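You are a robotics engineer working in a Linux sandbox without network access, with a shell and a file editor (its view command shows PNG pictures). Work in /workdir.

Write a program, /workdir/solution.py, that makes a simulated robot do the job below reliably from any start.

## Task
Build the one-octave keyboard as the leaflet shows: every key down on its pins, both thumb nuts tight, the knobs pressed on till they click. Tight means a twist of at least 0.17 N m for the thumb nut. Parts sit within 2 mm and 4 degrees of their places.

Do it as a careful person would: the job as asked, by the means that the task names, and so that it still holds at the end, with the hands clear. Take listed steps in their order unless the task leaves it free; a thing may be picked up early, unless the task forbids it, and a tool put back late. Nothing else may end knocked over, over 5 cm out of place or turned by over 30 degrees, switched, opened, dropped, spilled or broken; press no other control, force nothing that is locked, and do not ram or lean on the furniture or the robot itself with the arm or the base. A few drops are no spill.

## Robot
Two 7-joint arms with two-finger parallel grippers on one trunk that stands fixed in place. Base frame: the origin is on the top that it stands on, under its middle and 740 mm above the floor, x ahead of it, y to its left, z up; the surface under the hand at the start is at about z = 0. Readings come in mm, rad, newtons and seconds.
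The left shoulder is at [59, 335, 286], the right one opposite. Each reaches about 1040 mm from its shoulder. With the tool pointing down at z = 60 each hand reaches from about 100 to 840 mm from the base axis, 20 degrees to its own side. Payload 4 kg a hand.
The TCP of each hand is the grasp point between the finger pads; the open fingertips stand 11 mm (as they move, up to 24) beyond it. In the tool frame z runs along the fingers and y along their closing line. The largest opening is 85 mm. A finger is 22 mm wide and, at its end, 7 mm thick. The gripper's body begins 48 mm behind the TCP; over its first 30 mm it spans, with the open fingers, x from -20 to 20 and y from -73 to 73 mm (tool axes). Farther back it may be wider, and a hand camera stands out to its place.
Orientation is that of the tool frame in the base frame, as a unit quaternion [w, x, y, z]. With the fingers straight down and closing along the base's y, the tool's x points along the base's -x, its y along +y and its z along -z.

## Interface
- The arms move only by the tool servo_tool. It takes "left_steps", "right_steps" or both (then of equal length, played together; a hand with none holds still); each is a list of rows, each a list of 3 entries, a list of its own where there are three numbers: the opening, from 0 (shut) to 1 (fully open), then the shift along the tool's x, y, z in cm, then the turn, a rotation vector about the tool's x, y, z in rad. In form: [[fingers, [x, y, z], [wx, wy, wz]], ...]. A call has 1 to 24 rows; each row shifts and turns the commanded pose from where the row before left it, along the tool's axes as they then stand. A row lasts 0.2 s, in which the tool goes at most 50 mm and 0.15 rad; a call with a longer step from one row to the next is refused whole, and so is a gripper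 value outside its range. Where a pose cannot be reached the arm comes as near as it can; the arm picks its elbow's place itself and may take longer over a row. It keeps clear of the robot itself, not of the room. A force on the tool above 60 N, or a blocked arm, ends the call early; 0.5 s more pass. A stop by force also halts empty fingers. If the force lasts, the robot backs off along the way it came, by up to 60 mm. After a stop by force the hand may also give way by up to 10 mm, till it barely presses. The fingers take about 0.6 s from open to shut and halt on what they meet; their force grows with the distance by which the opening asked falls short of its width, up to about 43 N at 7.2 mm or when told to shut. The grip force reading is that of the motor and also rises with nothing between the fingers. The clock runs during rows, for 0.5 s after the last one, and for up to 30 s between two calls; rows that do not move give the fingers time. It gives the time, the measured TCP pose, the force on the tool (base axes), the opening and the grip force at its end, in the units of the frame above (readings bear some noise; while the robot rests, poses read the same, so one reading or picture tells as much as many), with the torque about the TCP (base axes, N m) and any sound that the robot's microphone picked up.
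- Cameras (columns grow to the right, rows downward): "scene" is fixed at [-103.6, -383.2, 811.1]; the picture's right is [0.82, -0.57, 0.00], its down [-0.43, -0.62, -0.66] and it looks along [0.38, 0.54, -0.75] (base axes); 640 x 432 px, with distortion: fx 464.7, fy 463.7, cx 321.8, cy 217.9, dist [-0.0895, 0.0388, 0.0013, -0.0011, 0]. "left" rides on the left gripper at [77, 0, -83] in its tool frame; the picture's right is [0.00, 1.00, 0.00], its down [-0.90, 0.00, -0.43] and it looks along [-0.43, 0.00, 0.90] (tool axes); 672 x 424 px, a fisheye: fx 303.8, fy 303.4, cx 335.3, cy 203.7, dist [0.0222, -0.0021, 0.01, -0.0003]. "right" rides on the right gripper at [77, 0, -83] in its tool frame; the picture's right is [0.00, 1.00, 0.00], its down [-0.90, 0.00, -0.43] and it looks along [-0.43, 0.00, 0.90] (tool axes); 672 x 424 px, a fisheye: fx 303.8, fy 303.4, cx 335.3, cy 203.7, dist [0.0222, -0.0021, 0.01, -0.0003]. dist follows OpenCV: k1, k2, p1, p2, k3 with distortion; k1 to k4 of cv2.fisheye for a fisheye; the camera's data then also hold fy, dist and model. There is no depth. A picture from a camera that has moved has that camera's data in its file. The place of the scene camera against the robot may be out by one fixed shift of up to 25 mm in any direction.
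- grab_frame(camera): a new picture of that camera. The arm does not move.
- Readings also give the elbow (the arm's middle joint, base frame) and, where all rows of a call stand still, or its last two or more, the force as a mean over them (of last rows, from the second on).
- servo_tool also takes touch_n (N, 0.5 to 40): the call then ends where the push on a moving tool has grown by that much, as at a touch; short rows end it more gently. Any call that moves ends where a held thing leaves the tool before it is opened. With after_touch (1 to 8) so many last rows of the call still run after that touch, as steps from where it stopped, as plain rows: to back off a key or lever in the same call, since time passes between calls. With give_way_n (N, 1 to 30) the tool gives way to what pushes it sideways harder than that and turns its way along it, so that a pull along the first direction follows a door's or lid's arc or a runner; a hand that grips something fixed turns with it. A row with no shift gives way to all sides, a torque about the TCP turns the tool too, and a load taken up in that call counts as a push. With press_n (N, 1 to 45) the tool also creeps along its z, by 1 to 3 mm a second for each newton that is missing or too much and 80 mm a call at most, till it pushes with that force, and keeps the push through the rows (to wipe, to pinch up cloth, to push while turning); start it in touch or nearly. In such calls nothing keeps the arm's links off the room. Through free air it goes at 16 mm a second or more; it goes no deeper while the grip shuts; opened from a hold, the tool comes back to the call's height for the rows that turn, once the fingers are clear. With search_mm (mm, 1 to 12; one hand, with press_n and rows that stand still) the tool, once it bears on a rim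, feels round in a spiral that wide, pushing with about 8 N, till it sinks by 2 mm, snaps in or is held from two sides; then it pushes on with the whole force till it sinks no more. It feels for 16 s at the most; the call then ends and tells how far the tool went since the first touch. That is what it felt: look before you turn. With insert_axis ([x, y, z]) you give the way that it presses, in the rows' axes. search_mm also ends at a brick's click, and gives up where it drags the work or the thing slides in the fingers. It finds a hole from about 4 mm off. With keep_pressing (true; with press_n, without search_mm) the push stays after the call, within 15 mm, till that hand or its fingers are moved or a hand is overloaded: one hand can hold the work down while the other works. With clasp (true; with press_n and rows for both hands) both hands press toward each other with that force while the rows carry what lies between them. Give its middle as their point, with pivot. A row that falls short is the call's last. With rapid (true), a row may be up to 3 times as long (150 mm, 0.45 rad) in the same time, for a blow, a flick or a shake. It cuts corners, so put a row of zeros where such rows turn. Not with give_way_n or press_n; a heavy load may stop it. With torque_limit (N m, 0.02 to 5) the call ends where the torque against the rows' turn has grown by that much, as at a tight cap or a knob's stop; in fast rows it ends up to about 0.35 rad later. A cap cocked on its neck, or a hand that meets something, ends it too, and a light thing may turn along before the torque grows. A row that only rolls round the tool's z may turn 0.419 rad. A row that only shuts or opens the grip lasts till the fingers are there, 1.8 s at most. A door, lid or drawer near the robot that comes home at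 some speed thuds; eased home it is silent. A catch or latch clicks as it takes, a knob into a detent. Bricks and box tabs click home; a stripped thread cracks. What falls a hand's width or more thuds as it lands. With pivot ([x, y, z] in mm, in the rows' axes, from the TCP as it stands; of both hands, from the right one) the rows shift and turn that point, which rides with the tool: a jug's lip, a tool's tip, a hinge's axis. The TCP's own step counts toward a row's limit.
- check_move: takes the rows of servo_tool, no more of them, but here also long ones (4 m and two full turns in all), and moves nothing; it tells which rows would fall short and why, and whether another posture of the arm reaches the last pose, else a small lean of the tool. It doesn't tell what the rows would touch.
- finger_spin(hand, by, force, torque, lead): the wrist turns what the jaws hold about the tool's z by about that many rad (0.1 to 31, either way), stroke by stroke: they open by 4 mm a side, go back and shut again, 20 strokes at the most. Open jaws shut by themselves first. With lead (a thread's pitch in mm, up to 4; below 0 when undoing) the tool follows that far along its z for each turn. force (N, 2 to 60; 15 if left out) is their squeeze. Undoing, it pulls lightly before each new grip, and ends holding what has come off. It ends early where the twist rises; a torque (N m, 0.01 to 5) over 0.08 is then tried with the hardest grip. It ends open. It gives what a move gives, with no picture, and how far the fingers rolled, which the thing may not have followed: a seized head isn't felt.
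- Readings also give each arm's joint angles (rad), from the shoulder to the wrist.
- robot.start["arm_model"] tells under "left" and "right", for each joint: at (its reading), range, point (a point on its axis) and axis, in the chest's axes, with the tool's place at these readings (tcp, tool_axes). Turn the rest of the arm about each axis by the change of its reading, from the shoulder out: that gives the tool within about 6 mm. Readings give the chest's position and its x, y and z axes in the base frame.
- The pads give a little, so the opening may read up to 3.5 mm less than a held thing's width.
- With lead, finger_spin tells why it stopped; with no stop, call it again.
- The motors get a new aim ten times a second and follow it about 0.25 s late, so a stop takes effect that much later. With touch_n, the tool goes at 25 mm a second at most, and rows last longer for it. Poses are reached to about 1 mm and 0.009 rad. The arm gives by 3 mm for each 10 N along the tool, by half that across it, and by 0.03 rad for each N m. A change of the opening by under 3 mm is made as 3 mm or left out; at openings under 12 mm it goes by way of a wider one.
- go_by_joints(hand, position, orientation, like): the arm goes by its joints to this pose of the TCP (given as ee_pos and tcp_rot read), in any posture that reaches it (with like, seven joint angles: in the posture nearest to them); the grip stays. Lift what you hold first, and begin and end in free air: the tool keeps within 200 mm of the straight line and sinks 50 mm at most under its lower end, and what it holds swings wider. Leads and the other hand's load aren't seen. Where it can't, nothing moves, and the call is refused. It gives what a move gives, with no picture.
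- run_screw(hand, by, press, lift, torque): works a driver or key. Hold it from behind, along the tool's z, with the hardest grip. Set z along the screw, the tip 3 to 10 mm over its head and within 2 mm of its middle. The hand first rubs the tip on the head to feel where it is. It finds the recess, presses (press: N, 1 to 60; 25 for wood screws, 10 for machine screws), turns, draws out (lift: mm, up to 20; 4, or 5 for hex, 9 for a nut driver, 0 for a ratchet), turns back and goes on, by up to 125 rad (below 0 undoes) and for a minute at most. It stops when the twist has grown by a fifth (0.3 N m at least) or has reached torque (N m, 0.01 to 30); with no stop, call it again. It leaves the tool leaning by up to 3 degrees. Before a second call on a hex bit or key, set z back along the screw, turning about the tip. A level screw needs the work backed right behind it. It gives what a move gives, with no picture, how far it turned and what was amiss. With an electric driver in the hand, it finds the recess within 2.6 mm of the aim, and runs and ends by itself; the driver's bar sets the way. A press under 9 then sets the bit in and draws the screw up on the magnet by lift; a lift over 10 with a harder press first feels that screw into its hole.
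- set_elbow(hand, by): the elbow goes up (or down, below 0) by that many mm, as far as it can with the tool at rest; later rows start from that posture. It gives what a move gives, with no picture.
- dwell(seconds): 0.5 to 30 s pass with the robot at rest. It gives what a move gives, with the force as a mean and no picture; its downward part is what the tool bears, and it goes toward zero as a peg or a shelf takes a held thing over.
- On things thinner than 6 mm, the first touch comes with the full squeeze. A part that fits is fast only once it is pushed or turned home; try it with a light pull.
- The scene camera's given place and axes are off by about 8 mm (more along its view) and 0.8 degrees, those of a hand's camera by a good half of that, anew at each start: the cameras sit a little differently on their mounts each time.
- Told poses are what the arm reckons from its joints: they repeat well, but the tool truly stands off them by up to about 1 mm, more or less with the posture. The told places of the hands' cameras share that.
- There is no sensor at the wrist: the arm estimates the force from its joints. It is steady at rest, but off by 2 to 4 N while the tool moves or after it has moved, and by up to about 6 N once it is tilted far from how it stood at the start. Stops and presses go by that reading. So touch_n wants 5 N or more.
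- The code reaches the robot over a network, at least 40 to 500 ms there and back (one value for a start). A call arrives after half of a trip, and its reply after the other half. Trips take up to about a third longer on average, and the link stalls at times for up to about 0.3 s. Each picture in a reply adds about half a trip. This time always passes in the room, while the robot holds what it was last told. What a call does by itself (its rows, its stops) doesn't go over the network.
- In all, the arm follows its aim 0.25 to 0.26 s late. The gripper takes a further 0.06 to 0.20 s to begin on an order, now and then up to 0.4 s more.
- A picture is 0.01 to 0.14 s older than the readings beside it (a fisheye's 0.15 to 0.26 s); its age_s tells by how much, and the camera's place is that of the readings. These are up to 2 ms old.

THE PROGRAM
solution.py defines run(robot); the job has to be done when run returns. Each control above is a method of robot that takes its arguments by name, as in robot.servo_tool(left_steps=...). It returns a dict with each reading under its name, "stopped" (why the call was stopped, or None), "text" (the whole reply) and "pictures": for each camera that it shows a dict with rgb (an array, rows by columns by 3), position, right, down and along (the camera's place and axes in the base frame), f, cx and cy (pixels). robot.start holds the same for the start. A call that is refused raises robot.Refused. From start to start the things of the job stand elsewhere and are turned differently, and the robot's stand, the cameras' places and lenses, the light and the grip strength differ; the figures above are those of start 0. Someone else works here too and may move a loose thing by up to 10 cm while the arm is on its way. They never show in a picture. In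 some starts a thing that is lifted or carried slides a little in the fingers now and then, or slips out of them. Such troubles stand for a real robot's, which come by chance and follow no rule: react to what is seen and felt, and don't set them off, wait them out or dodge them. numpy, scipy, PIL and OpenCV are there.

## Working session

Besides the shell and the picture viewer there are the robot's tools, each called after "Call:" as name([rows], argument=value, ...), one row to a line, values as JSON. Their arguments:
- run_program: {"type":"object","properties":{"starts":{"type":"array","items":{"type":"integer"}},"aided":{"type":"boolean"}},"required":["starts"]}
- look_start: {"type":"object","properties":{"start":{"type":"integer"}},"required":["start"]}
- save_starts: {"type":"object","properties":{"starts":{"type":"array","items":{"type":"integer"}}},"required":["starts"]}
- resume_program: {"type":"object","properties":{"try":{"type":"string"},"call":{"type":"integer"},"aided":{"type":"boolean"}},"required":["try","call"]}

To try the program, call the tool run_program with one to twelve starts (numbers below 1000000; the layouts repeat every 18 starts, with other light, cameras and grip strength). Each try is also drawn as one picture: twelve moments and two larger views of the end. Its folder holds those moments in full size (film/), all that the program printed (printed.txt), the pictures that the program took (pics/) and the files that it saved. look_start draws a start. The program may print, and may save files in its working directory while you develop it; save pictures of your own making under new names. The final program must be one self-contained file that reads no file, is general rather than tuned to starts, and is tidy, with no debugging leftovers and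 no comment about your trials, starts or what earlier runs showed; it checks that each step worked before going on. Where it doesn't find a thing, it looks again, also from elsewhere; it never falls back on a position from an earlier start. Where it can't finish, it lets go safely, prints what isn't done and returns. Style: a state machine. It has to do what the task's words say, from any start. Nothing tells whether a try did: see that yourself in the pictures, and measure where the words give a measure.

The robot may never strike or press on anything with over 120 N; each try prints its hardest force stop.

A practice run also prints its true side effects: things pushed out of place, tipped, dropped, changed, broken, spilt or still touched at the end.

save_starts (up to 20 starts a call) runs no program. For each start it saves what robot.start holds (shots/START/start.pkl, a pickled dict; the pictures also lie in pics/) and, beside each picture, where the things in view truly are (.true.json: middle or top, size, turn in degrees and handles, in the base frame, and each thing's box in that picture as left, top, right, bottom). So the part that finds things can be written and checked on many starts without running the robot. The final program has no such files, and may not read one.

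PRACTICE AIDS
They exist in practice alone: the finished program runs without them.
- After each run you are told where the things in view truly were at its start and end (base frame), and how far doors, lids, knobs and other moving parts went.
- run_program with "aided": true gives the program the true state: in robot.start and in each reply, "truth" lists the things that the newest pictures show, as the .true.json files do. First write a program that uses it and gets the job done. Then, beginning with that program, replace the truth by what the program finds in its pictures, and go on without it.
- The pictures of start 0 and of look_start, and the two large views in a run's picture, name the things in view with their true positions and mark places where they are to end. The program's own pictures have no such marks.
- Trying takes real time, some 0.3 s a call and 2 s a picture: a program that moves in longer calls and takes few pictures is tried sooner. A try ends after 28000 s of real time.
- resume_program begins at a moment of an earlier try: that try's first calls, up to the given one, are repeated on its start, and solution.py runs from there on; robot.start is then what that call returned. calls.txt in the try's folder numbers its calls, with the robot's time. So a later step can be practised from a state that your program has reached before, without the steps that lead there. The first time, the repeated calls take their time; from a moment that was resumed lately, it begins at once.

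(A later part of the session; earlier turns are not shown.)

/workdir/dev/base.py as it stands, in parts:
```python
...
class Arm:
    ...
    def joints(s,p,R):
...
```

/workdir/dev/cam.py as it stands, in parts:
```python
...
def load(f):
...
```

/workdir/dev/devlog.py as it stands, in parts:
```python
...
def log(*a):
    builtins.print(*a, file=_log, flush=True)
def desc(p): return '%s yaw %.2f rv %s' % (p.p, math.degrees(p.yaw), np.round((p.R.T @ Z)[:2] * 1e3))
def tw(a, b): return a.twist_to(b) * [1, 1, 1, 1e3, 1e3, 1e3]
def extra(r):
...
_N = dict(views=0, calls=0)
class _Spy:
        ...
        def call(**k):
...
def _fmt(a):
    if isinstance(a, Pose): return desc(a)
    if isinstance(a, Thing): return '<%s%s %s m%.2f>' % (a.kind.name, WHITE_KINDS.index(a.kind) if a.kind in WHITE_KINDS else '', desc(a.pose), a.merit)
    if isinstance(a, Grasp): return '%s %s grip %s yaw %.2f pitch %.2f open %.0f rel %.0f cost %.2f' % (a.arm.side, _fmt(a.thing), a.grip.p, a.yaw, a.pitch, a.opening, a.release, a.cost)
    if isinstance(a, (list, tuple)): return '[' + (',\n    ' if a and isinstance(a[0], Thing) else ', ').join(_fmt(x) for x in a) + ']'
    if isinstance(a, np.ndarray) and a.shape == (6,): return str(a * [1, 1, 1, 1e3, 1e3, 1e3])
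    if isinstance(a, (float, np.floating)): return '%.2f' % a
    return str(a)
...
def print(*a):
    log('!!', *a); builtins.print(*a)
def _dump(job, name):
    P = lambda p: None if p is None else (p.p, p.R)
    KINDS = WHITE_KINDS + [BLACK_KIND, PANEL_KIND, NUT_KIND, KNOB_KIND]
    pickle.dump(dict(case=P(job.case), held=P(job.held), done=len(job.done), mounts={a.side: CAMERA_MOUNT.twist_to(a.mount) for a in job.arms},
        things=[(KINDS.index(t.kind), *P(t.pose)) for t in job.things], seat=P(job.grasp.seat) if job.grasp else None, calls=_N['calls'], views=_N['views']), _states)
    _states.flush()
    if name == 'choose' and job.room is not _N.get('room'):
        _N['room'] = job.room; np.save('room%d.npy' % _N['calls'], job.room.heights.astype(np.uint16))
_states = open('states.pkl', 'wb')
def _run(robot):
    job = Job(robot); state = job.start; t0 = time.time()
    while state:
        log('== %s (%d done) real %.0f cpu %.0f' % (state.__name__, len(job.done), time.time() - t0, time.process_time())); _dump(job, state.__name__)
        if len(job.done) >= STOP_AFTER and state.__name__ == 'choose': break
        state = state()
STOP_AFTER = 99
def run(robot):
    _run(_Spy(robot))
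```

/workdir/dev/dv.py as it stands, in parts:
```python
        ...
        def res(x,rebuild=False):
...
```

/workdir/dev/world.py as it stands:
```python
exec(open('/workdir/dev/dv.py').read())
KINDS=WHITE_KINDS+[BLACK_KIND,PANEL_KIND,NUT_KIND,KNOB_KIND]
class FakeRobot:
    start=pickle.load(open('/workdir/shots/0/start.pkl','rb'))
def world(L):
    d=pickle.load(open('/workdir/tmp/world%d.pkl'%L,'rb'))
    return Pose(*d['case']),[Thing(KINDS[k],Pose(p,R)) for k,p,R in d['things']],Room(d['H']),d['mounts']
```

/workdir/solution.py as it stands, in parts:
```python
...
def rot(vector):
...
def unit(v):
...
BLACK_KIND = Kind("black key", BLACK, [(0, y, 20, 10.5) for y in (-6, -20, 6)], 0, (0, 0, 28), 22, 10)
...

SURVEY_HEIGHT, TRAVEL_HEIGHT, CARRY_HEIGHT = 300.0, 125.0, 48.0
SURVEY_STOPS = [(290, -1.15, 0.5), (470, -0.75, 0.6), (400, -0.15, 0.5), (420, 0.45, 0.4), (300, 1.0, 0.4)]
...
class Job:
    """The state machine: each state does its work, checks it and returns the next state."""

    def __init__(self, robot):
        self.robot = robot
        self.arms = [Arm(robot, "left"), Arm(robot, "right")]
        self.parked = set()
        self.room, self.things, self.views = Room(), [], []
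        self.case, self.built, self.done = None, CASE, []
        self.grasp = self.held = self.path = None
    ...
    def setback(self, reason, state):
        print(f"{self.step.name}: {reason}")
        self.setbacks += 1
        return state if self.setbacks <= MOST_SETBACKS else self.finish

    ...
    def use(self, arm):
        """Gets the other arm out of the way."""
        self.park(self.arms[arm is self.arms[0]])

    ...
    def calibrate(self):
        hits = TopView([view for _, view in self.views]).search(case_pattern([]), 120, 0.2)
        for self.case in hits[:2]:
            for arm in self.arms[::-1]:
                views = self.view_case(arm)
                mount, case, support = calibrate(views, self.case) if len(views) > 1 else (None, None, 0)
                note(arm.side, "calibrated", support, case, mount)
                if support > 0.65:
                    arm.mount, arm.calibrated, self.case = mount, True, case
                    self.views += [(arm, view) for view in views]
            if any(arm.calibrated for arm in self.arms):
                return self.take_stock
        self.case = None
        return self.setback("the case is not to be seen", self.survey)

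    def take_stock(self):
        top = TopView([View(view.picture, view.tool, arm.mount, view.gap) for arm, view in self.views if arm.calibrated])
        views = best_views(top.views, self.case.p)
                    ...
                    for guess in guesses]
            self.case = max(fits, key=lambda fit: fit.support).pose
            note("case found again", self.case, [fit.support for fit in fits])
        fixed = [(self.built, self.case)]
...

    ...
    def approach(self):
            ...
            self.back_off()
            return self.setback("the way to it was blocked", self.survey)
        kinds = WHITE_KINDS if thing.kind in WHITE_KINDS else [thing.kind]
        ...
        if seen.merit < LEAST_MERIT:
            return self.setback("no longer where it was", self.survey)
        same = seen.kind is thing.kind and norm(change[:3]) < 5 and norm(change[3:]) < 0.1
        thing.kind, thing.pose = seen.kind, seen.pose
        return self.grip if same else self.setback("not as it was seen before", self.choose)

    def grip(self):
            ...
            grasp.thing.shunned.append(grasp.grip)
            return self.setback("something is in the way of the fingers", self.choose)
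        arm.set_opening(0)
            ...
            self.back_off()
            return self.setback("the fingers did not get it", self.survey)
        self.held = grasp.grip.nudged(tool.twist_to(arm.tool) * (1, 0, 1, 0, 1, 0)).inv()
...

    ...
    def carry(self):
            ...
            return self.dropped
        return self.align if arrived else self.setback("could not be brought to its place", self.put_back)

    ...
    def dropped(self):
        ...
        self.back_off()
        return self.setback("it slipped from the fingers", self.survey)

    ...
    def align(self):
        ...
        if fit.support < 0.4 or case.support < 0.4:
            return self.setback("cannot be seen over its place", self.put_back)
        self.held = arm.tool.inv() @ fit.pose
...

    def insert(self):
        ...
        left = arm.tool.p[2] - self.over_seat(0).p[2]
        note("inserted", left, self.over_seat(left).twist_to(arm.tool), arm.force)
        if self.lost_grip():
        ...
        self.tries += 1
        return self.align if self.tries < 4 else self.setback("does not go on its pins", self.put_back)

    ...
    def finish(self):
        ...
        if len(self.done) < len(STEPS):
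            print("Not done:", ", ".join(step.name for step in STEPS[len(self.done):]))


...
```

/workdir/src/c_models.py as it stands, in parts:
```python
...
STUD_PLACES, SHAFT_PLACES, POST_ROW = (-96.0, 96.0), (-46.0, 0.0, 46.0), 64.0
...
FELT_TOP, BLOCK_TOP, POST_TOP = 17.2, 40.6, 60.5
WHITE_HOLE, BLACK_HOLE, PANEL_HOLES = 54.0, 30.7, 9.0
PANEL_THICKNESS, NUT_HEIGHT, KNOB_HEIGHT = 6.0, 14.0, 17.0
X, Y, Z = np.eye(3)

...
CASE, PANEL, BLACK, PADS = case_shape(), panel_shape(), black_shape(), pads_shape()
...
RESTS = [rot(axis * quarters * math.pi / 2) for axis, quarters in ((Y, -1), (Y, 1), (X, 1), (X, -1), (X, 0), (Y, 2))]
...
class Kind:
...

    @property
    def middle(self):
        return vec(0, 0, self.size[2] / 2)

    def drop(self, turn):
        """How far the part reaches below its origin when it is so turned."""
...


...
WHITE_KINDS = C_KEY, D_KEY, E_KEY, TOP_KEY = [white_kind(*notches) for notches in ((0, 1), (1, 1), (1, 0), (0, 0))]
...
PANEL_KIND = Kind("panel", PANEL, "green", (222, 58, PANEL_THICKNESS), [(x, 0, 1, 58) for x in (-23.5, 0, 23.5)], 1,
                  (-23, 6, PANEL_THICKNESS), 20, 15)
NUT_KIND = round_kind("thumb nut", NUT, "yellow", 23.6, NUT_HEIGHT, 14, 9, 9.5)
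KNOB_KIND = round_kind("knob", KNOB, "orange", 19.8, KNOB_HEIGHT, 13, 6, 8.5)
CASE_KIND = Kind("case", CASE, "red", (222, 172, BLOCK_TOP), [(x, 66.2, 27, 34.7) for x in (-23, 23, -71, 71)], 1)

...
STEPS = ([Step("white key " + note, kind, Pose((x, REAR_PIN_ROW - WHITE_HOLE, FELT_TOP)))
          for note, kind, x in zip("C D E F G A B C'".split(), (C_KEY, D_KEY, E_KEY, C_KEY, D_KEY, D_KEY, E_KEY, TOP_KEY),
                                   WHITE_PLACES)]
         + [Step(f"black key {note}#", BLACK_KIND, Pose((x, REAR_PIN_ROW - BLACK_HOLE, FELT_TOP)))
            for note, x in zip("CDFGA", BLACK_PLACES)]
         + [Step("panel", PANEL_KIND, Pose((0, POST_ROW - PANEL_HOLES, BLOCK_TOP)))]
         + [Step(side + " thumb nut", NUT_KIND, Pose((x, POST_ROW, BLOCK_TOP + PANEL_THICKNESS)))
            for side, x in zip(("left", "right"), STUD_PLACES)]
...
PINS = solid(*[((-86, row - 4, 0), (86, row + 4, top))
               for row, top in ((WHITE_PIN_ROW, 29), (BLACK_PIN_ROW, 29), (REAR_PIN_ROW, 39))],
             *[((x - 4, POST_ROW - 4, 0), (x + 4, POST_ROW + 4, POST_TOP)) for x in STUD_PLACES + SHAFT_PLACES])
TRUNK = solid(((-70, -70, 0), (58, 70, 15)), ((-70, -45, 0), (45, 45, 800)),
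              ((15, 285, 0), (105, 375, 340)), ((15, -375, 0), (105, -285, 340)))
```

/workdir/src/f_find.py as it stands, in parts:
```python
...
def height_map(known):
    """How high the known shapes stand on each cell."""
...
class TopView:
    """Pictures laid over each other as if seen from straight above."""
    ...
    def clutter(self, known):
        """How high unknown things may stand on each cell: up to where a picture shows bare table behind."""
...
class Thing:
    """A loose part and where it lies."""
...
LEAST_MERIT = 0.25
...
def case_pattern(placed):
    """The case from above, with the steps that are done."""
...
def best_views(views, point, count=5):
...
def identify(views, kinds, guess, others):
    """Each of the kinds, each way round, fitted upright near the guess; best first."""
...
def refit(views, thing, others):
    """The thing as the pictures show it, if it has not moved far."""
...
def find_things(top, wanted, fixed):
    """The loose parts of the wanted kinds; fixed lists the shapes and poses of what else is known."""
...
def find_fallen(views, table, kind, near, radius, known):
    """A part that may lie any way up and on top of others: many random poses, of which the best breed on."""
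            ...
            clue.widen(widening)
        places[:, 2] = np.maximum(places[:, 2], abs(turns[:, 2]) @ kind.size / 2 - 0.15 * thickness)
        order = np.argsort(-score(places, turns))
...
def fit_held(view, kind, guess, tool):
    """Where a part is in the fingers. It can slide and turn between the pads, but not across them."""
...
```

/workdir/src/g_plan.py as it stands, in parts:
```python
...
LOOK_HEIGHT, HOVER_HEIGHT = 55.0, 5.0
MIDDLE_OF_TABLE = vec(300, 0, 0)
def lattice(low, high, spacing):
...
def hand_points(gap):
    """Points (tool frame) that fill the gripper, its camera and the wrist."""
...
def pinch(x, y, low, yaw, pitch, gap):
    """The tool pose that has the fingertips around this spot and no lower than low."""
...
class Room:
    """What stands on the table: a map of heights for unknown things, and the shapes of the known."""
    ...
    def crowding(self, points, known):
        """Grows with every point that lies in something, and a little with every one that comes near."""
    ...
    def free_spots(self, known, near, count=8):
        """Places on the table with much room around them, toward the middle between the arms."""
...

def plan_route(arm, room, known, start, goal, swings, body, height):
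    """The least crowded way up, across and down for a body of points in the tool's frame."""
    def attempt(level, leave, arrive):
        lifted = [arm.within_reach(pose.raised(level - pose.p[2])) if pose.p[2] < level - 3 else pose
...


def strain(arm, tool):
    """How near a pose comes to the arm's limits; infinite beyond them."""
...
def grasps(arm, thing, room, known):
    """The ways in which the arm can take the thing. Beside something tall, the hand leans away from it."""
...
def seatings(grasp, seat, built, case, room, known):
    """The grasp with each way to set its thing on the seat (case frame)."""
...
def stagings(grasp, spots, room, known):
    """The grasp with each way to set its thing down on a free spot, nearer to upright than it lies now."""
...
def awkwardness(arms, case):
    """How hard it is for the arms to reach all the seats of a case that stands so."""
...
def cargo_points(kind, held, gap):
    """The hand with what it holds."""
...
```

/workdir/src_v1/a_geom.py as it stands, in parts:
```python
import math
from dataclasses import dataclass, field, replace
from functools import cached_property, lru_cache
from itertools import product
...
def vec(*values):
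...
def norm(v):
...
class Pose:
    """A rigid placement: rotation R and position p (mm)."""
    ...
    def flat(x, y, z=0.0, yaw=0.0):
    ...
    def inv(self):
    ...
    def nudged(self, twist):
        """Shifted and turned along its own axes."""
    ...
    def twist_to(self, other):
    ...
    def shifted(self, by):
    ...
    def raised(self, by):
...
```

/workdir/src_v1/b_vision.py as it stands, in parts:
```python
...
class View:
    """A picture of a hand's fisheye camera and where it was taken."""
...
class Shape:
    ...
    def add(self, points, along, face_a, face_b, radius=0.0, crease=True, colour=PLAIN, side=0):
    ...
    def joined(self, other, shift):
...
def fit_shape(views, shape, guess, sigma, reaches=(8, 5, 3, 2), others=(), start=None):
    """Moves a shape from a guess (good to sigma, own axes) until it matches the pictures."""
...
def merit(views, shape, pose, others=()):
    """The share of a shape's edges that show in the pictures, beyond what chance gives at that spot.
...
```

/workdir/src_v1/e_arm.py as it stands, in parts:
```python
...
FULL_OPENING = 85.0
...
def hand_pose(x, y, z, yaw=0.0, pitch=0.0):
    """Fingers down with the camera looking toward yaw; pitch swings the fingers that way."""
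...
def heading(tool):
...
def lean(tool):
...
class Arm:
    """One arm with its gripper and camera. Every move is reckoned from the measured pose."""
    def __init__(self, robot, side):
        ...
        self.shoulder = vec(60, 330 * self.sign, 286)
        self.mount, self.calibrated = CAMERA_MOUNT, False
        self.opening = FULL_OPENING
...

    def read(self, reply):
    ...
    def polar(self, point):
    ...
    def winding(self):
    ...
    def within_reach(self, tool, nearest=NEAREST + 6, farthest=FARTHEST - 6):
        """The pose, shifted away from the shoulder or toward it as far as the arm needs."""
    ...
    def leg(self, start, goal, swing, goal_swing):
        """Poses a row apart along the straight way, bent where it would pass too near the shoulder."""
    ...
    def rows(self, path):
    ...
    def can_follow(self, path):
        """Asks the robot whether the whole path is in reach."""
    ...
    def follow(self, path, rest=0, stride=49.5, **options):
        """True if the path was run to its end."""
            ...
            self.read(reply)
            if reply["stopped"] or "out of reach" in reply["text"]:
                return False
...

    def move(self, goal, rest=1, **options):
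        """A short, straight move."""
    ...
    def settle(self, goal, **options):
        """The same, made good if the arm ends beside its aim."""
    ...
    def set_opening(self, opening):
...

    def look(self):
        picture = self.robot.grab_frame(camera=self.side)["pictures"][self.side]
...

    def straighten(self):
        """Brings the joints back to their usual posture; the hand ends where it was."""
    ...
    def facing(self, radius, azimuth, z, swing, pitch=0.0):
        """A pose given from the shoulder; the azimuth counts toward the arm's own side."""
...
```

```bash
cd /workdir && python - <<'E'
def sub(path, old, new, count=1):
    s=open(path).read(); assert old in s, (path, old[:50]); open(path,'w').write(s.replace(old,new,count))
sub('src/c_models.py',"[(x, 66.2, 27, 34.7) for","[(x, 68, 29, 34.7) for")
sub('src/c_models.py',"POST_ROW - PANEL_HOLES, BLOCK_TOP)","POST_ROW - PANEL_HOLES, 41.0)")
sub('src/c_models.py',"(x, POST_ROW, BLOCK_TOP + PANEL_THICKNESS)","(x, POST_ROW, 47.0)")
sub('src/f_find.py',"np.maximum(places[:, 2], abs(turns[:, 2]) @ kind.size / 2 - 0.15 * thickness)","np.maximum(places[:, 2], -(turns[:, 2] @ rows[:, :3].T).min(1))")
sub('src/a_geom.py',"import math\n","import math\nimport re\n")
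sub('src/a_geom.py',"""    @property
    def yaw""","""    def backed(self, by):
        \"\"\"Drawn back along its own z.\"\"\"
        return self.shifted(-by * self.R[:, 2])

    @property
    def yaw""")
sub('src/e_arm.py',"""    def look(self):""","""    def feel_for_hole(self):
        \"\"\"Lets what is held feel its way round on the rim that it stands on.\"\"\"
        self.read(self.robot.servo_tool(**{self.side + "_steps": self.rows([self.tool] * 3)}, press_n=8, search_mm=3.5,
                                        insert_axis=(-self.tool.R[2]).tolist()))

    def spin(self, torque):
        \"\"\"Screws on what is between the fingers. Tells how far they rolled, and why they stopped if they did.\"\"\"
        reply = self.robot.finger_spin(hand=self.side, by=20, force=15, torque=torque, lead=THREAD_PITCH)
        self.read(reply)
        self.opening = self.gap
        return float(re.search(r"fingers rolled: (\\S+)", reply["text"])[1]), reply["stopped"]

    def look(self):""")
sub('src/c_models.py',"X, Y, Z = np.eye(3)","THREAD_PITCH = 1.0\nX, Y, Z = np.eye(3)")
E
cat > src/h_job.py <<'E'


# ---------------------------------------------------------------- the job

SURVEY_HEIGHT, TRAVEL_HEIGHT, CARRY_HEIGHT = 300.0, 125.0, 42.0
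SURVEY_STOPS = [(290, -1.15, 0.5), (470, -0.75, 0.6), (400, -0.15, 0.5), (420, 0.45, 0.4), (300, 1.0, 0.4)]
CLOSE_STOPS = [(1.0, 147), (2.6, 117), (4.2, 147)]
TOUCH, NUT_TORQUE, CARRY_STRIDE = 9, 0.25, 22
MOST_SETBACKS = 10


def note(*words):
    pass


class Job:
    """The state machine: each state does its work, checks it and returns the next state."""

    def __init__(self, robot):
        self.robot = robot
        self.arms = [Arm(robot, "left"), Arm(robot, "right")]
        self.parked = set()
        self.room, self.table, self.things, self.views = Room(), None, [], []
        self.case = self.first_case = None
        self.built, self.done = CASE, []
        self.grasp = self.path = None
        self.held = None        # the part's pose in the tool's frame
        self.lost = None        # where a part that has to be looked for was last
        self.home = False       # whether the part was felt or heard to go home
        self.setbacks = self.surveys = self.shifts = self.tries = 0

    # ---- helpers

    @property
    def step(self):
        return STEPS[len(self.done)]

    @property
    def arm(self):
        return self.grasp.arm

    @property
    def ready_arms(self):
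        return [arm for arm in self.arms if arm.calibrated]

    def loose(self, but=None):
        return [(thing.kind.shape, thing.pose) for thing in self.things if thing is not but]

    def visible(self, but=None):
        return self.loose(but) + [(self.built, self.case)]

    def obstacles(self, but=None):
        return [(TRUNK, Pose())] + ([] if self.case is None else self.visible(but) + [(PINS, self.case)])

    def setback(self, reason, state):
        print(f"{self.step.name}: {reason}")
        self.setbacks += 1
        return state if self.setbacks <= MOST_SETBACKS else self.finish

    def route(self, arm, goal, height, body=None, but=None):
        """A path that the arm can follow, or None."""
        body = hand_points(arm.opening) if body is None else body
        swing = arm.swing(goal)
        for goal_swing in (swing, swing + (2 * math.pi if swing < 2.9 else -2 * math.pi)):
            if -1.5 < goal_swing < 7.3:
                path = plan_route(arm, self.room, self.obstacles(but), goal, goal_swing, body, height)
                if arm.can_follow(path):
                    return path
        return None

    def travel(self, arm, goal, height):
        path = self.route(arm, goal, height)
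        self.parked.discard(arm)
        return path is not None and arm.follow(path, rest=2)

    def park(self, arm):
        if arm not in self.parked:
            swings = sorted((0.6, 1.8, 2.9, 4.0, 5.2), key=lambda swing: abs(swing - arm.winding()))
            if any(self.travel(arm, arm.facing(340, 1.2, SURVEY_HEIGHT, swing), 220) for swing in swings):
                if arm.joints[1] < -0.1 or abs(arm.joints[2]) > 0.9:
                    arm.straighten()
            self.parked.add(arm)

    def use(self, arm):
        """Gets the other arm out of the way."""
        self.park(self.arms[arm is self.arms[0]])

    def view_closely(self, arm, point, beyond):
        """Pictures of a spot from three sides, each from as low as there is room for."""
        self.use(arm)
        if arm.gap < FULL_OPENING - 5:
            self.travel(arm, arm.within_reach(arm.tool.raised(max(0, 160 - arm.tool.p[2]))), 0)
        arm.opening, views = FULL_OPENING, []
        for swing, lowest in CLOSE_STOPS:
            yaw = arm.polar(point)[1] + arm.sign * swing
            x, y = point[:2] + beyond * vec(math.cos(yaw), math.sin(yaw))
            for z in lowest + vec(0, 40, 80, 130):
                goal = arm.within_reach(hand_pose(x, y, z, yaw))
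                if self.room.crowding(goal.raised(-12)(hand_points(FULL_OPENING)), self.obstacles()) < 1:
                    if self.travel(arm, goal, 200 if norm(goal.p - arm.tool.p) > 150 else 0):
                        views.append(arm.look())
                    break
        return views

    def back_off(self):
        self.arm.move(self.arm.within_reach(self.arm.tool.backed(LOOK_HEIGHT)))

    def over_goal(self, height):
        """The tool's pose with the held part this high over where it is going."""
        goal = self.grasp.rest or self.case @ self.grasp.seat
        return goal.raised(height) @ self.held.inv()

    def bring(self, clearance):
        """Takes the held part to this height over where it is going."""
        arm, goal = self.arm, self.over_goal(clearance)
        body = cargo_points(self.grasp.thing.kind, self.held, self.grasp.width)
        hanging = max(tool.p[2] - tool(body)[:, 2].min() for tool in (arm.tool, goal))
        height = max(CARRY_HEIGHT + hanging, goal.p[2] + 6, arm.tool.p[2] + 30)
        path = self.route(arm, goal.raised(6), height, body)
        return path is not None and arm.follow(path, stride=CARRY_STRIDE) and arm.move(goal, rest=2, touch_n=TOUCH)

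    def lost_grip(self):
        return self.arm.gap < self.grasp.width - 4.5

    def mislay(self, thing, reason):
        self.things.remove(thing)
        self.lost = thing.pose
        return self.setback(reason, self.search)

    # ---- states that find things

    def start(self):
        for arm in self.arms[::-1]:
            if arm.joints[1] < -0.1 or abs(arm.joints[2]) > 1.1:
                self.park(arm)
        return self.survey

    def survey(self):
        self.views = []
        shift = (0, 0.2, -0.2)[self.surveys % 3]
        self.surveys += 1
        for arm in self.arms:
            self.use(arm)
            if arm.tool.p[2] < 200:
                self.travel(arm, arm.within_reach(arm.tool.raised(200 - arm.tool.p[2])), 0)
            arm.opening = FULL_OPENING
            for radius, azimuth, swing in SURVEY_STOPS[::arm.sign]:
                if self.travel(arm, arm.facing(radius, azimuth + shift, SURVEY_HEIGHT, swing, -0.25), TRAVEL_HEIGHT + 175):
                    self.views.append((arm, arm.look()))
        return self.calibrate if self.case is None else self.take_stock

    def calibrate(self):
        for self.case in TopView([view for _, view in self.views]).search(case_pattern([]), 120, 0.2)[:2]:
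            found = False
            for arm in self.arms[::-1]:
                views = self.view_closely(arm, self.case.p, 37)
                mount, case, support = calibrate(views, self.case) if len(views) > 1 else (None, None, 0)
                note(arm.side, "calibrated", support, case, mount)
                if support > 0.65:
                    arm.mount, arm.calibrated, self.case, found = mount, True, case, True
                    self.views += [(arm, view) for view in views]
            if found:
                self.first_case = self.first_case or self.case
                return self.take_stock
        self.case = None
        return self.setback("the case is not to be seen", self.survey)

    def take_stock(self):
        top = TopView([View(view.picture, view.tool, arm.mount, view.gap) for arm, view in self.views if arm.calibrated])
        views = best_views(top.views, self.case.p)
        if merit(views, self.built, self.case) < LEAST_MERIT:
            guesses = [self.case] + top.search(case_pattern(self.done), 120, 0.2)[:3]
            fits = [fit_shape(best_views(top.views, guess.p) or views, self.built, guess, (5, 5, 0.5, 0.001, 0.001, 0.04))
                    for guess in guesses]
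            self.case = max(fits, key=lambda fit: fit.support).pose
            note("case found again", self.case, [fit.support for fit in fits])
        wanted = [step.kind for step in STEPS[len(self.done):]]
        self.things = [thing for thing in self.things if (thing.turns or thing.propped)
                       and refit(best_views(top.views, thing.pose.p) or views, thing, []).merit > LEAST_MERIT]
        for thing in self.things:
            wanted.remove(thing.kind)
        self.things += find_things(top, wanted, self.visible())
        self.room, self.table = Room(top.clutter(self.visible())), top.table
        note("things", self.things)
        if not any(thing.kind is self.step.kind for thing in self.things):
            near = Pose(MIDDLE_OF_TABLE) if self.lost is None else self.lost
            self.lost = find_fallen(top.views, self.table, self.step.kind, near, 300 + 100 * self.setbacks, self.visible()).pose
            return self.setback("not to be seen", self.search)
        if not self.done and self.shifts < 3 and awkwardness(self.ready_arms, self.case) > 60:
            return self.shift_case
        return self.choose

    def search(self):
        """Looks closely for a part that has fallen or been moved."""
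        kind = self.step.kind
        arm = min(self.ready_arms, key=lambda arm: abs(arm.polar(self.lost.p)[0] - 430))
        views = self.view_closely(arm, self.lost.p, 10)
        if len(views) < 2:
            return self.survey
        self.things = [refit(views, thing, self.visible(thing)) if norm(thing.pose.p - self.lost.p) < 100 else thing
                       for thing in self.things]
        self.things = [thing for thing in self.things if thing.merit > LEAST_MERIT / 2]
        found = find_fallen(views, self.table, kind, self.lost, 140, self.visible())
        note("searched", found, found.turns, found.propped)
        if found.merit < LEAST_MERIT:
            return self.survey
        self.lost = None
        off = (self.case @ self.step.seat).inv() @ found.pose
        on_pins = norm(off.p[:2]) < 2 and off.p[2] < kind.caught and off.tilt < 0.15 and (kind.round or abs(off.yaw) < 0.07)
        if on_pins and self.home and off.p[2] < 2:
            return self.accept
        if on_pins and self.grasp and self.grasp.seat and self.tries < 3:
            self.tries += 1
            self.use(self.arm)
            self.arm.opening = self.grasp.opening
            tool = self.case @ self.grasp.seat @ self.grasp.grip
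            if self.travel(self.arm, tool.raised(30), TRAVEL_HEIGHT):
                if kind is not NUT_KIND:
                    return self.press
                if self.arm.settle(tool.raised(off.p[2] + 1), touch_n=TOUCH):
                    return self.tighten
                self.back_off()
        self.things.append(found)
        return self.choose

    def shift_case(self):
        """Slides the empty case a little if some of its seats are out of both arms' reach."""
        first, known = self.first_case, self.loose() + [(TRUNK, Pose())]
        body = lattice((-113, -88, 3), (113, 88, 23), 10)
        goals = [Pose.flat(*(first.p + way * vec(math.cos(angle), math.sin(angle), 0)), first.yaw + turn)
                 for way, angle, turn in product((25, 40), np.arange(12) * math.pi / 6, (0, 0.25, -0.25))]
        goal = min(goals, key=lambda goal: awkwardness(self.ready_arms, goal) + 5 * self.room.crowding(goal(body), known))
        ways = [grasp for arm in self.ready_arms
                for grasp in grasps(arm, Thing(CASE_KIND, self.case), self.room, known + [(PINS, self.case)])]
        self.shifts += 1
        for self.grasp in sorted(ways, key=lambda way: way.cost + strain(way.arm, goal @ way.grip))[:8]:
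            arm, take, put = self.arm, self.case @ self.grasp.grip, goal @ self.grasp.grip
            self.use(arm)
            arm.opening = self.grasp.width + 8
            path = self.route(arm, take.backed(LOOK_HEIGHT), TRAVEL_HEIGHT)
            note("shift", goal, self.grasp)
            if path and arm.can_follow(path + [take, put]):
                self.parked.discard(arm)
                gripped = arm.follow(path) and arm.settle(take.backed(20)) and arm.settle(take, touch_n=TOUCH)
                if gripped:
                    arm.set_opening(0)
                    arm.move(put, touch_n=20)
                    arm.set_opening(self.grasp.width + 6)
                self.back_off()
                if gripped:
                    self.case = self.grasp = None
                    return self.survey
        return self.choose

    # ---- states that fetch a part

    def cheapest(self, thing):
        ways = [grasp for arm in self.ready_arms for grasp in grasps(arm, thing, self.room, self.obstacles(thing))]
        for grasp in ways:
            grasp.cost += 0.5 * (grasp.arm in self.parked)
        return sorted(ways, key=lambda way: way.cost)

    def to_seat(self, ways):
        options = []
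        for grasp in ways[:40]:
            seated = seatings(grasp, self.step.seat, self.built, self.case, self.room, self.obstacles(grasp.thing)[:-2])
            options += sorted(seated, key=lambda way: way.cost)[:2]
        return options

    def to_table(self, ways):
        options, thing = [], ways[0].thing
        spots = self.room.free_spots(self.obstacles(thing), thing.pose.p)
        for grasp in ways:
            if len(options) < 40:
                staged = stagings(grasp, spots, self.room, self.obstacles(thing))
                options += sorted(staged, key=lambda way: way.cost)[:3]
        return options

    def options(self):
        """The ways to go on with this step, best first. A part that lies on others is cleared first."""
        things = [thing for thing in self.things if thing.kind is self.step.kind]
        for group in ([thing for thing in things if thing.propped], [thing for thing in things if not thing.propped]):
            ways = [some for thing in group if (some := self.cheapest(thing))]
            yield from sorted((way for some in ways for way in self.to_seat(some)), key=lambda way: way.cost)[:14]
            for grasp in sorted((way for some in ways for way in self.to_table(some)), key=lambda way: way.cost)[:14]:
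                self.things.remove(grasp.thing)
                onward = self.cheapest(Thing(grasp.thing.kind, grasp.rest))
                leads_on = onward and (self.to_table if onward[0].thing.turns else self.to_seat)(onward)
                self.things.append(grasp.thing)
                if leads_on:
                    yield grasp

    def choose(self):
        if not any(thing.kind is self.step.kind for thing in self.things):
            return self.survey
        for grasp in self.options():
            arm, thing = grasp.arm, grasp.thing
            self.use(arm)
            take, put = thing.pose @ grasp.take, (grasp.rest or self.case @ grasp.seat) @ grasp.grip
            look, hover = arm.within_reach(take.backed(LOOK_HEIGHT)), put.raised(thing.kind.entry + HOVER_HEIGHT)
            arm.opening = grasp.opening
            self.path = self.route(arm, look, TRAVEL_HEIGHT, but=thing)
            onward = arm.leg(take.raised(45), hover, arm.swing(take), arm.swing(put))
            if self.path and arm.can_follow(self.path + [take, take.raised(45)] + onward + [put]):
                self.grasp = grasp
                note("chosen", self.step.name, grasp)
                return self.approach
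        for arm in self.arms:
            self.park(arm)
            arm.straighten()
        return self.setback("out of reach", self.survey)

    def approach(self):
        thing = self.grasp.thing
        self.parked.discard(self.arm)
        if not self.arm.follow(self.path, rest=2):
            self.back_off()
            return self.setback("the way to it was blocked", self.survey)
        views, others = [self.arm.look()], self.visible(thing)
        seen = refit(views, thing, others)
        if not (thing.turns or thing.propped):
            rivals = identify(views, WHITE_KINDS if thing.kind in WHITE_KINDS else [thing.kind], thing.pose, others)
            seen = max([seen] + rivals, key=lambda rival: rival.merit + 0.1 * rival.resembles(thing) - 0.2 * (rival is seen))
        note("seen", seen, thing.pose.twist_to(seen.pose))
        if seen.merit < LEAST_MERIT:
            return self.mislay(thing, "no longer where it was")
        same = seen.resembles(thing)
        thing.kind, thing.pose = seen.kind, seen.pose
        return self.grip if same else self.setback("not as it was seen before", self.choose)

    def grip(self):
        arm, grasp = self.arm, self.grasp
        tool = grasp.thing.pose @ grasp.take
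        if not (arm.move(tool.backed(20), touch_n=TOUCH) and arm.move(tool.backed(3), touch_n=TOUCH)
                and arm.settle(tool, touch_n=TOUCH)):
            self.back_off()
            grasp.thing.shunned.append(grasp.take)
            return self.setback("something is in the way of the fingers", self.choose)
        arm.set_opening(0)
        if abs(arm.gap - grasp.width) > 3:
            arm.set_opening(max(grasp.opening, arm.gap + 6))
            self.back_off()
            return self.mislay(grasp.thing, "the fingers did not get it")
        self.held = grasp.grip.nudged(tool.twist_to(arm.tool) * (1, 0, 1, 0, 1, 0)).inv()
        self.things.remove(grasp.thing)
        if grasp.thing.kind is PANEL_KIND:     # its stand stays behind
            self.room = Room(np.maximum(self.room.heights, height_map([(PANEL, grasp.thing.pose.raised(-5))])))
        self.tries, self.home, arm.sounds = 0, False, ""
        return self.carry

    def carry(self):
        arrived = self.bring(self.step.kind.entry + HOVER_HEIGHT)
        if self.lost_grip():
            return self.dropped
        return self.align if arrived else self.setback("could not be brought to its place", self.put_back)

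    def set_down(self):
        arm, grasp = self.arm, self.grasp
        if arm.move(self.over_goal(6), touch_n=TOUCH):
            arm.move(self.over_goal(-0.5), touch_n=6, stride=1.5)
        if self.lost_grip():
            return self.dropped
        arm.set_opening(grasp.width + 9)
        self.things.append(Thing(grasp.thing.kind, grasp.rest))
        self.held = None
        self.back_off()
        return self.setback("set down, to be gripped anew", self.choose)

    def put_back(self):
        self.grasp.seat, self.grasp.rest = None, self.grasp.thing.pose
        self.bring(15)
        self.set_down()
        return self.survey if self.setbacks <= MOST_SETBACKS else self.finish

    def dropped(self):
        self.lost, self.held = self.arm.tool @ self.held, None
        self.back_off()
        return self.setback("it slipped from the fingers", self.search)

    # ---- states that fit a part

    def align(self):
        arm, kind = self.arm, self.step.kind
        view = arm.look()
        guess = arm.tool @ self.held
        fit = fit_held(view, kind, guess, arm.tool)
        note("held", guess.twist_to(fit.pose), fit.support, merit([view], kind.shape, fit.pose))
        if fit.support > 0.4:
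            self.held = arm.tool.inv() @ fit.pose
        if self.grasp.rest:
            return self.set_down
        case = fit_shape([view], self.built, self.case, (1.5, 1.5, 0.4, 0.001, 0.001, 0.006), (5, 3, 2, 2),
                         [(kind.shape, fit.pose)])
        note("case", self.case.twist_to(case.pose), case.support, case.count)
        if fit.support <= 0.4 or case.support <= 0.4:
            arm.move(arm.tool)
            return self.dropped if self.lost_grip() else self.setback("cannot be seen over its place", self.put_back)
        self.case = case.pose
        return self.insert

    def insert(self):
        arm, grasp, kind = self.arm, self.grasp, self.step.kind
        free = arm.settle(self.over_goal(kind.entry + 2), touch_n=TOUCH)
        if free and not kind.round:
            free = arm.move(self.over_goal(kind.caught + 4), touch_n=TOUCH)
        if free:
            arm.move(self.over_goal(grasp.release), touch_n=TOUCH, stride=3)
        if kind.round and self.tries and not self.lost_grip() and arm.tool.p[2] > self.over_goal(kind.caught).p[2]:
            arm.feel_for_hole()
        left = arm.tool.p[2] - self.over_goal(0).p[2]
        note("inserted", left, self.over_goal(left).twist_to(arm.tool), arm.force)
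        if self.lost_grip():
            return self.dropped
        if left < kind.caught:
            self.tries = 0
            return self.tighten if kind is NUT_KIND else self.release
        arm.move(self.over_goal(kind.entry + HOVER_HEIGHT), rest=2)
        self.tries += 1
        return self.align if self.tries < 5 else self.setback("does not go on its pins", self.put_back)

    def release(self):
        self.arm.set_opening(self.grasp.width + (8 if self.step.kind.round else 4.5))
        self.held = None
        return self.press

    def press(self):
        arm, grasp, kind = self.arm, self.grasp, self.step.kind
        tool = self.case @ grasp.seat @ pinch(*kind.top, heading(grasp.grip), -lean(grasp.grip)[1], 0)
        arm.move(arm.tool.raised(tool.p[2] + kind.caught + 6 - arm.tool.p[2]), rest=0)
        arm.set_opening(0)
        arm.move(tool.raised(kind.caught))
        for force in (26, 36) if kind is KNOB_KIND else (TOUCH, 18):
            arm.move(tool.raised(-8 - force / 2), touch_n=force, stride=2.5)
            left = arm.tool.p[2] - tool.p[2]
            note("pressed", force, left, arm.force, arm.sounds)
            arm.move(tool.raised(kind.caught), rest=0)
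            self.home = "snap" in arm.sounds if kind is KNOB_KIND else abs(left) < 1.8
            if self.home:
                break
        return self.check

    def tighten(self):
        """The nut is tight when a fresh try no longer turns it."""
        arm, self.held = self.arm, None
        lowest = (self.case @ self.grasp.seat @ self.grasp.grip).p[2] + 1.5
        for _ in range(7):
            rolled, stopped = arm.spin(NUT_TORQUE)
            twisted = "torque" in (stopped or "")
            self.home = twisted and rolled < 3
            if self.home or (stopped and not twisted):
                break
            if arm.tool.p[2] < lowest - 0.5:
                arm.move(arm.tool.raised(lowest - arm.tool.p[2]))
        return self.check

    def check(self):
        arm, kind = self.arm, self.step.kind
        seat = self.case @ self.grasp.seat
        arm.move(arm.within_reach(arm.tool.raised((seat @ self.grasp.grip).p[2] + LOOK_HEIGHT - arm.tool.p[2])), rest=0)
        arm.opening = max(self.grasp.opening, 40)
        arm.move(arm.tool, rest=4)
        if self.home and self.sits([arm.look()], kind, seat, [(self.built, self.case)]):
            return self.accept
        self.lost = seat
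        return self.setback("does not sit right", self.search)

    @staticmethod
    def sits(views, kind, seat, others):
        tilt = 0.001 if kind.round else 0.02
        pose = fit_shape(views, kind.shape, seat, (0.5, 0.5, 3, tilt, tilt, 0.005), (6, 4, 3, 2), others).pose
        off = seat.twist_to(pose)
        note("checked", off, merit(views, kind.shape, pose, others))
        return (merit(views, kind.shape, pose, others) > LEAST_MERIT and max(abs(off[:3])) < 2
                and norm(off[3:]) < math.radians(4))

    def accept(self):
        self.built = self.built.joined(self.step.kind.shape, self.step.seat.p)
        self.done.append(self.step)
        self.grasp, self.lost, self.home, self.setbacks = None, None, False, 0
        return self.choose if len(self.done) < len(STEPS) else self.inspect

    def inspect(self):
        arm = min(self.ready_arms, key=lambda arm: abs(arm.polar(self.case.p)[0] - 430) + 200 * (arm in self.parked))
        views = self.view_closely(arm, self.case.p, 37)
        if views:
            case = fit_shape(views, self.built, self.case, (2, 2, 1, 0.002, 0.002, 0.01), (5, 3, 2, 2)).pose
            parts = {step: (step.kind.shape, case @ step.seat) for step in STEPS}
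            for step in STEPS:
                others = [(CASE, case)] + [part for other, part in parts.items() if other is not step]
                if not self.sits(views, step.kind, case @ step.seat, others):
                    print(f"{step.name}: not clearly seen on its seat at the end")
        return self.finish

    def finish(self):
        if self.held is not None:
            self.put_back()
        for arm in self.arms:
            self.park(arm)
        if len(self.done) < len(STEPS):
            print("Not done:", ", ".join(step.name for step in STEPS[len(self.done):]))

    def refused(self, state, refusal):
        """The state to go on with after the robot refused a call."""
        if state == self.finish or len(self.done) == len(STEPS):
            return None if state == self.finish else self.finish
        return self.setback(f"the robot refused: {refusal}", self.survey if self.held is None else self.put_back)


def run(robot):
    job = Job(robot)
    state = job.start
    while state:
        try:
            state = state()
        except robot.Refused as refusal:
            state = job.refused(state, refusal)
E
python - <<'E'
def sub(path, old, new, count=1):
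    s=open(path).read(); assert old in s, (path, old[:50]); open(path,'w').write(s.replace(old,new,count))
p='/workdir/src/g_plan.py'
sub(p,"def plan_route(arm, room, known, start, goal, swings, body, height):","def plan_route(arm, room, known, goal, goal_swing, body, height):")
sub(p,"""    def attempt(level, leave, arrive):""","""    start, swings = arm.tool, (arm.winding(), goal_swing)

    def attempt(level, leave, arrive):""")
sub('/workdir/src/f_find.py',"""    @property
    def turns(self):""","""    def resembles(self, other):
        change = self.pose.twist_to(other.pose)
        return self.kind is other.kind and norm(change[:3]) < 5 and norm(change[3:]) < 0.15

    @property
    def turns(self):""")
sub('/workdir/src/h_job.py',"TRAVEL_HEIGHT + 175","SURVEY_HEIGHT")
E
grep -h "finger_spin" runs/011_start3/log.txt | head -0; grep -n "stopped" dev/exp2.py | head -3; grep -n "rolled" -r runs/012_start0/printed.txt | head -2
```

```text
(no output)
```

```bash
cd /workdir && python - <<'E'
def sub(path, old, new, count=1):
    s=open(path).read(); assert old in s, (path, old[:50]); open(path,'w').write(s.replace(old,new,count))
sub('src/e_arm.py','''        return float(re.search(r"fingers rolled: (\\S+)", reply["text"])[1]), reply["stopped"]''',
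'''        told = dict(re.findall(r"^([a-z ]+): (.*)$", reply["text"], re.MULTILINE))
        return float(told.get("fingers rolled", 0)), told.get("stopped", "")''')
sub('src/h_job.py','"torque" in (stopped or "")','"torque" in stopped')
p='dev/devlog.py'; s=open(p).read()
s=s.replace("""return '%s %s grip %s yaw %.2f pitch %.2f open %.0f rel %.0f cost %.2f' % (a.arm.side, _fmt(a.thing), a.grip.p, a.yaw, a.pitch, a.opening, a.release, a.cost)""",
"""return '%s %s grip %s lean %s open %.0f rel %.0f cost %.2f%s' % (a.arm.side, _fmt(a.thing), a.grip.p.round(), lean(a.thing.pose @ a.take)[:2], a.opening, a.release, a.cost, ' -> %s lean %s' % (desc(a.rest), lean(a.rest @ a.grip)[:2]) if a.rest else '')""")
s=s.replace("np.round((p.R.T @ Z)[:2] * 1e3))","np.round(p.R[2], 2))").replace("yaw %.2f rv %s","yaw %.1f up %s")
s=s[:s.index('def _dump')]+open('dev/persist.py').read() if False else s[:s.index('def _dump')]
s+='''_states = open('states.pkl', 'wb')
def _dump(job, name):
    pickle.dump((_N['calls'], _N['views'], name, freeze(job, _N.setdefault('big', []))), _states); _states.flush()
def _run(robot):
    job = Job(robot); state = job.start; t0 = time.time()
    if RESUME:
        name, blob, bigs = pickle.loads(zlib.decompress(base64.b64decode(RESUME)))
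        job = thaw(blob, lambda i: bigs[i], robot); state = getattr(job, name)
        for a in job.arms: a.read(robot.start)
    while state:
        log('== %s (%d done) real %.0f cpu %.0f' % (state.__name__, len(job.done), time.time() - t0, time.process_time())); _dump(job, state.__name__)
        if len(job.done) >= STOP_AFTER and state.__name__ == 'choose': break
        try: state = state()
        except robot.Refused as refusal: state = job.refused(state, refusal)
STOP_AFTER, RESUME = 99, None
def run(robot):
    _run(_Spy(robot))
'''
open(p,'w').write(s)
E
cat > dev/persist.py <<'E'


# ---- dev only: freezing the job's state
import base64, io, pickle, zlib
def _named():
    g = globals(); d = {k: g[k] for k in 'Pose Thing Grasp Arm Room Job Shape CASE C_KEY D_KEY E_KEY TOP_KEY BLACK_KIND PANEL_KIND NUT_KIND KNOB_KIND CASE_KIND'.split()}
    d.update({s.name: s for s in STEPS}); return d
def freeze(job, bigs):
    names = {id(v): k for k, v in _named().items()}; f = io.BytesIO()
    class P(pickle.Pickler):
        def persistent_id(self, o):
            if id(o) in names: return ('g', names[id(o)])
            if o is job.robot: return ('robot', 0)
            if o is job.views: return ('views', 0)
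            if o is job.built: return ('built', 0)
            if o is job.room or (o is job.table and o is not None):
                for i, b in enumerate(bigs):
                    if b is o: break
                else:
                    i = len(bigs); bigs.append(o)
                    np.savez_compressed('big%d.npz' % i, a=o.heights.astype(np.uint16) if o is job.room else o[::10, ::10].astype(np.float16))
                return ('room' if o is job.room else 'table', i)
    P(f).dump(job); return f.getvalue()
def thaw(blob, big, robot):
    class U(pickle.Unpickler):
        def persistent_load(self, k):
            if k[0] == 'g': return _named()[k[1]]
            if k[0] == 'room': return Room(big(k[1]).astype(np.float32))
            if k[0] == 'table': return cv2.resize(big(k[1]).astype(np.float32), GROUND.shape[1::-1])
            return dict(robot=robot, views=[], built=CASE)[k[0]]
    job = U(io.BytesIO(blob)).load()
    for s in job.done: job.built = job.built.joined(s.kind.shape, s.seat.p)
    return job
E
cat > dev/build.sh <<'E'
#!/bin/bash
cd /workdir; cat src/*.py dev/persist.py dev/devlog.py "$@" > solution.py; python -c "import ast;ast.parse(open('solution.py').read())"; python -m pyflakes solution.py 2>/dev/null | grep -v redefinition | head
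E
cat >> dev/dv.py <<'E'
exec(open('/workdir/dev/persist.py').read())
def states(run):
    f=open('/workdir/runs/%s/states.pkl'%run,'rb'); out=[]
    try:
        while True: out.append(pickle.load(f))
    except EOFError: return out
def job_at(run,entry): return thaw(entry[3],lambda i:np.load('/workdir/runs/%s/big%d.npz'%(run,i))['a'],None)
E
cat > dev/resume.py <<'E'
# usage: resume.py RUN CALL STATE [extra.py] -> builds solution.py that goes on from that state
import sys,subprocess; exec(open('/workdir/dev/dv.py').read())
run,call,name=sys.argv[1],int(sys.argv[2]),sys.argv[3]
e=[e for e in states(run) if e[0]<=call and e[2]==name][-1]; bigs={}
def big(i): bigs[i]=np.load('/workdir/runs/%s/big%d.npz'%(run,i))['a']; return bigs[i]
thaw(e[3],big,None)
open('/workdir/tmp/res.py','w').write('RESUME = %r\n'%base64.b64encode(zlib.compress(pickle.dumps((name,e[3],bigs)))))
subprocess.run(['/workdir/dev/build.sh','tmp/res.py']+sys.argv[4:]); print('resume at own call',e[0])
E
cat > tmp/drop.py <<'E'
# dev: drop every part once on the way
STEPS[:] = [STEPS[i] for i in (0, 1, 8, 13, 14, 16)]
_rng = None; _dropped = set(); _carry = Job.carry
def carry(self):
    global _rng
    _rng = _rng or np.random.default_rng(int(abs(self.first_case.p[0]) * 1000))
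    if self.step in _dropped or (self.step.kind is PANEL_KIND and _rng.random() < 0.5): return _carry(self)
    _dropped.add(self.step); arm = self.arm; follow = arm.follow
    def cut(path, rest=0, stride=49.5, **o):
        del arm.follow
        k = int(_rng.integers(2, len(path) + 1)); follow(path[:k])
        if self.step.kind is not PANEL_KIND and _rng.random() < 0.75:
            t = arm.tool.raised(20); follow([t, Pose(t.p, rot(unit(_rng.normal(size=3) * (1, 1, 0)) * _rng.uniform(0.3, 0.9)) @ t.R)])
        arm.set_opening(self.grasp.width + 20); arm.set_opening(0); return False
    arm.follow = cut
    return _carry(self)
Job.carry = carry
E
dev/build.sh tmp/drop.py
cat > tmp/t8.py <<'E'
exec(open('/workdir/dev/world.py').read())
class R(FakeRobot):
    Refused=KeyError
case,things,room,mounts=world(0)
job=Job(R); job.case,job.room=case,room
for a in job.arms: a.calibrated=True
for k,(kind,idx) in enumerate(((C_KEY,0),(D_KEY,1),(BLACK_KIND,8),(NUT_KIND,14),(KNOB_KIND,16))):
  for ri in ((0,5) if not kind.round else (2,5)):
    job.done=STEPS[:idx]; rest=RESTS[ri]
    t=Thing(kind,Pose.flat(250,-60,0,0.7)@Pose(Z*kind.drop(rest),rest@rot((0,0,0.3*kind.round))))
    job.things=[o for o in things if o.kind is not kind and norm(o.pose.p-t.pose.p)>130]+[t]
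    for n in range(4):
        t0=time.time(); g=next(job.options(),None)
        if g is None: print(kind.name,ri,'NONE'); break
        print(kind.name,ri,'turns',g.thing.turns,g.thing.propped,g.arm.side,'cost %.1f'%g.cost,'w',g.width,g.grip((0,0,17)).round(),lean(g.thing.pose@g.take)[:2].round(2),g.rest and (g.rest.p.round(),g.rest.R[2].round(1),lean(g.rest@g.grip)[:2].round(2)),'t%.0f'%(time.time()-t0))
        if not g.rest: break
        job.things[-1]=Thing(kind,g.rest)
E
python tmp/t8.py
```

```text
white key 0 NONE
white key 5 NONE
white key 0 NONE
white key 5 NONE
black key 0 NONE
black key 5 turns 2 False right cost 6.2 w 10.5 [  0. -22.  14.] [0.   0.52] (array([272., -98.,  40.]), array([ 0., -1.,  0.]), array([ 0.  , -1.05])) t3
black key 5 turns 1.5 False right cost 0.2 w 10.5 [  0. -22.  14.] [-0.   -0.79] (array([ 284., -108.,    0.]), array([0., 0., 1.]), array([0.  , 0.79])) t2
black key 5 turns 0 False left cost 0.0 w 10.5 [ 0. -6. 27.] [0. 0.] None t0
thumb nut 2 NONE
thumb nut 5 NONE
knob 2 NONE
knob 5 NONE
```

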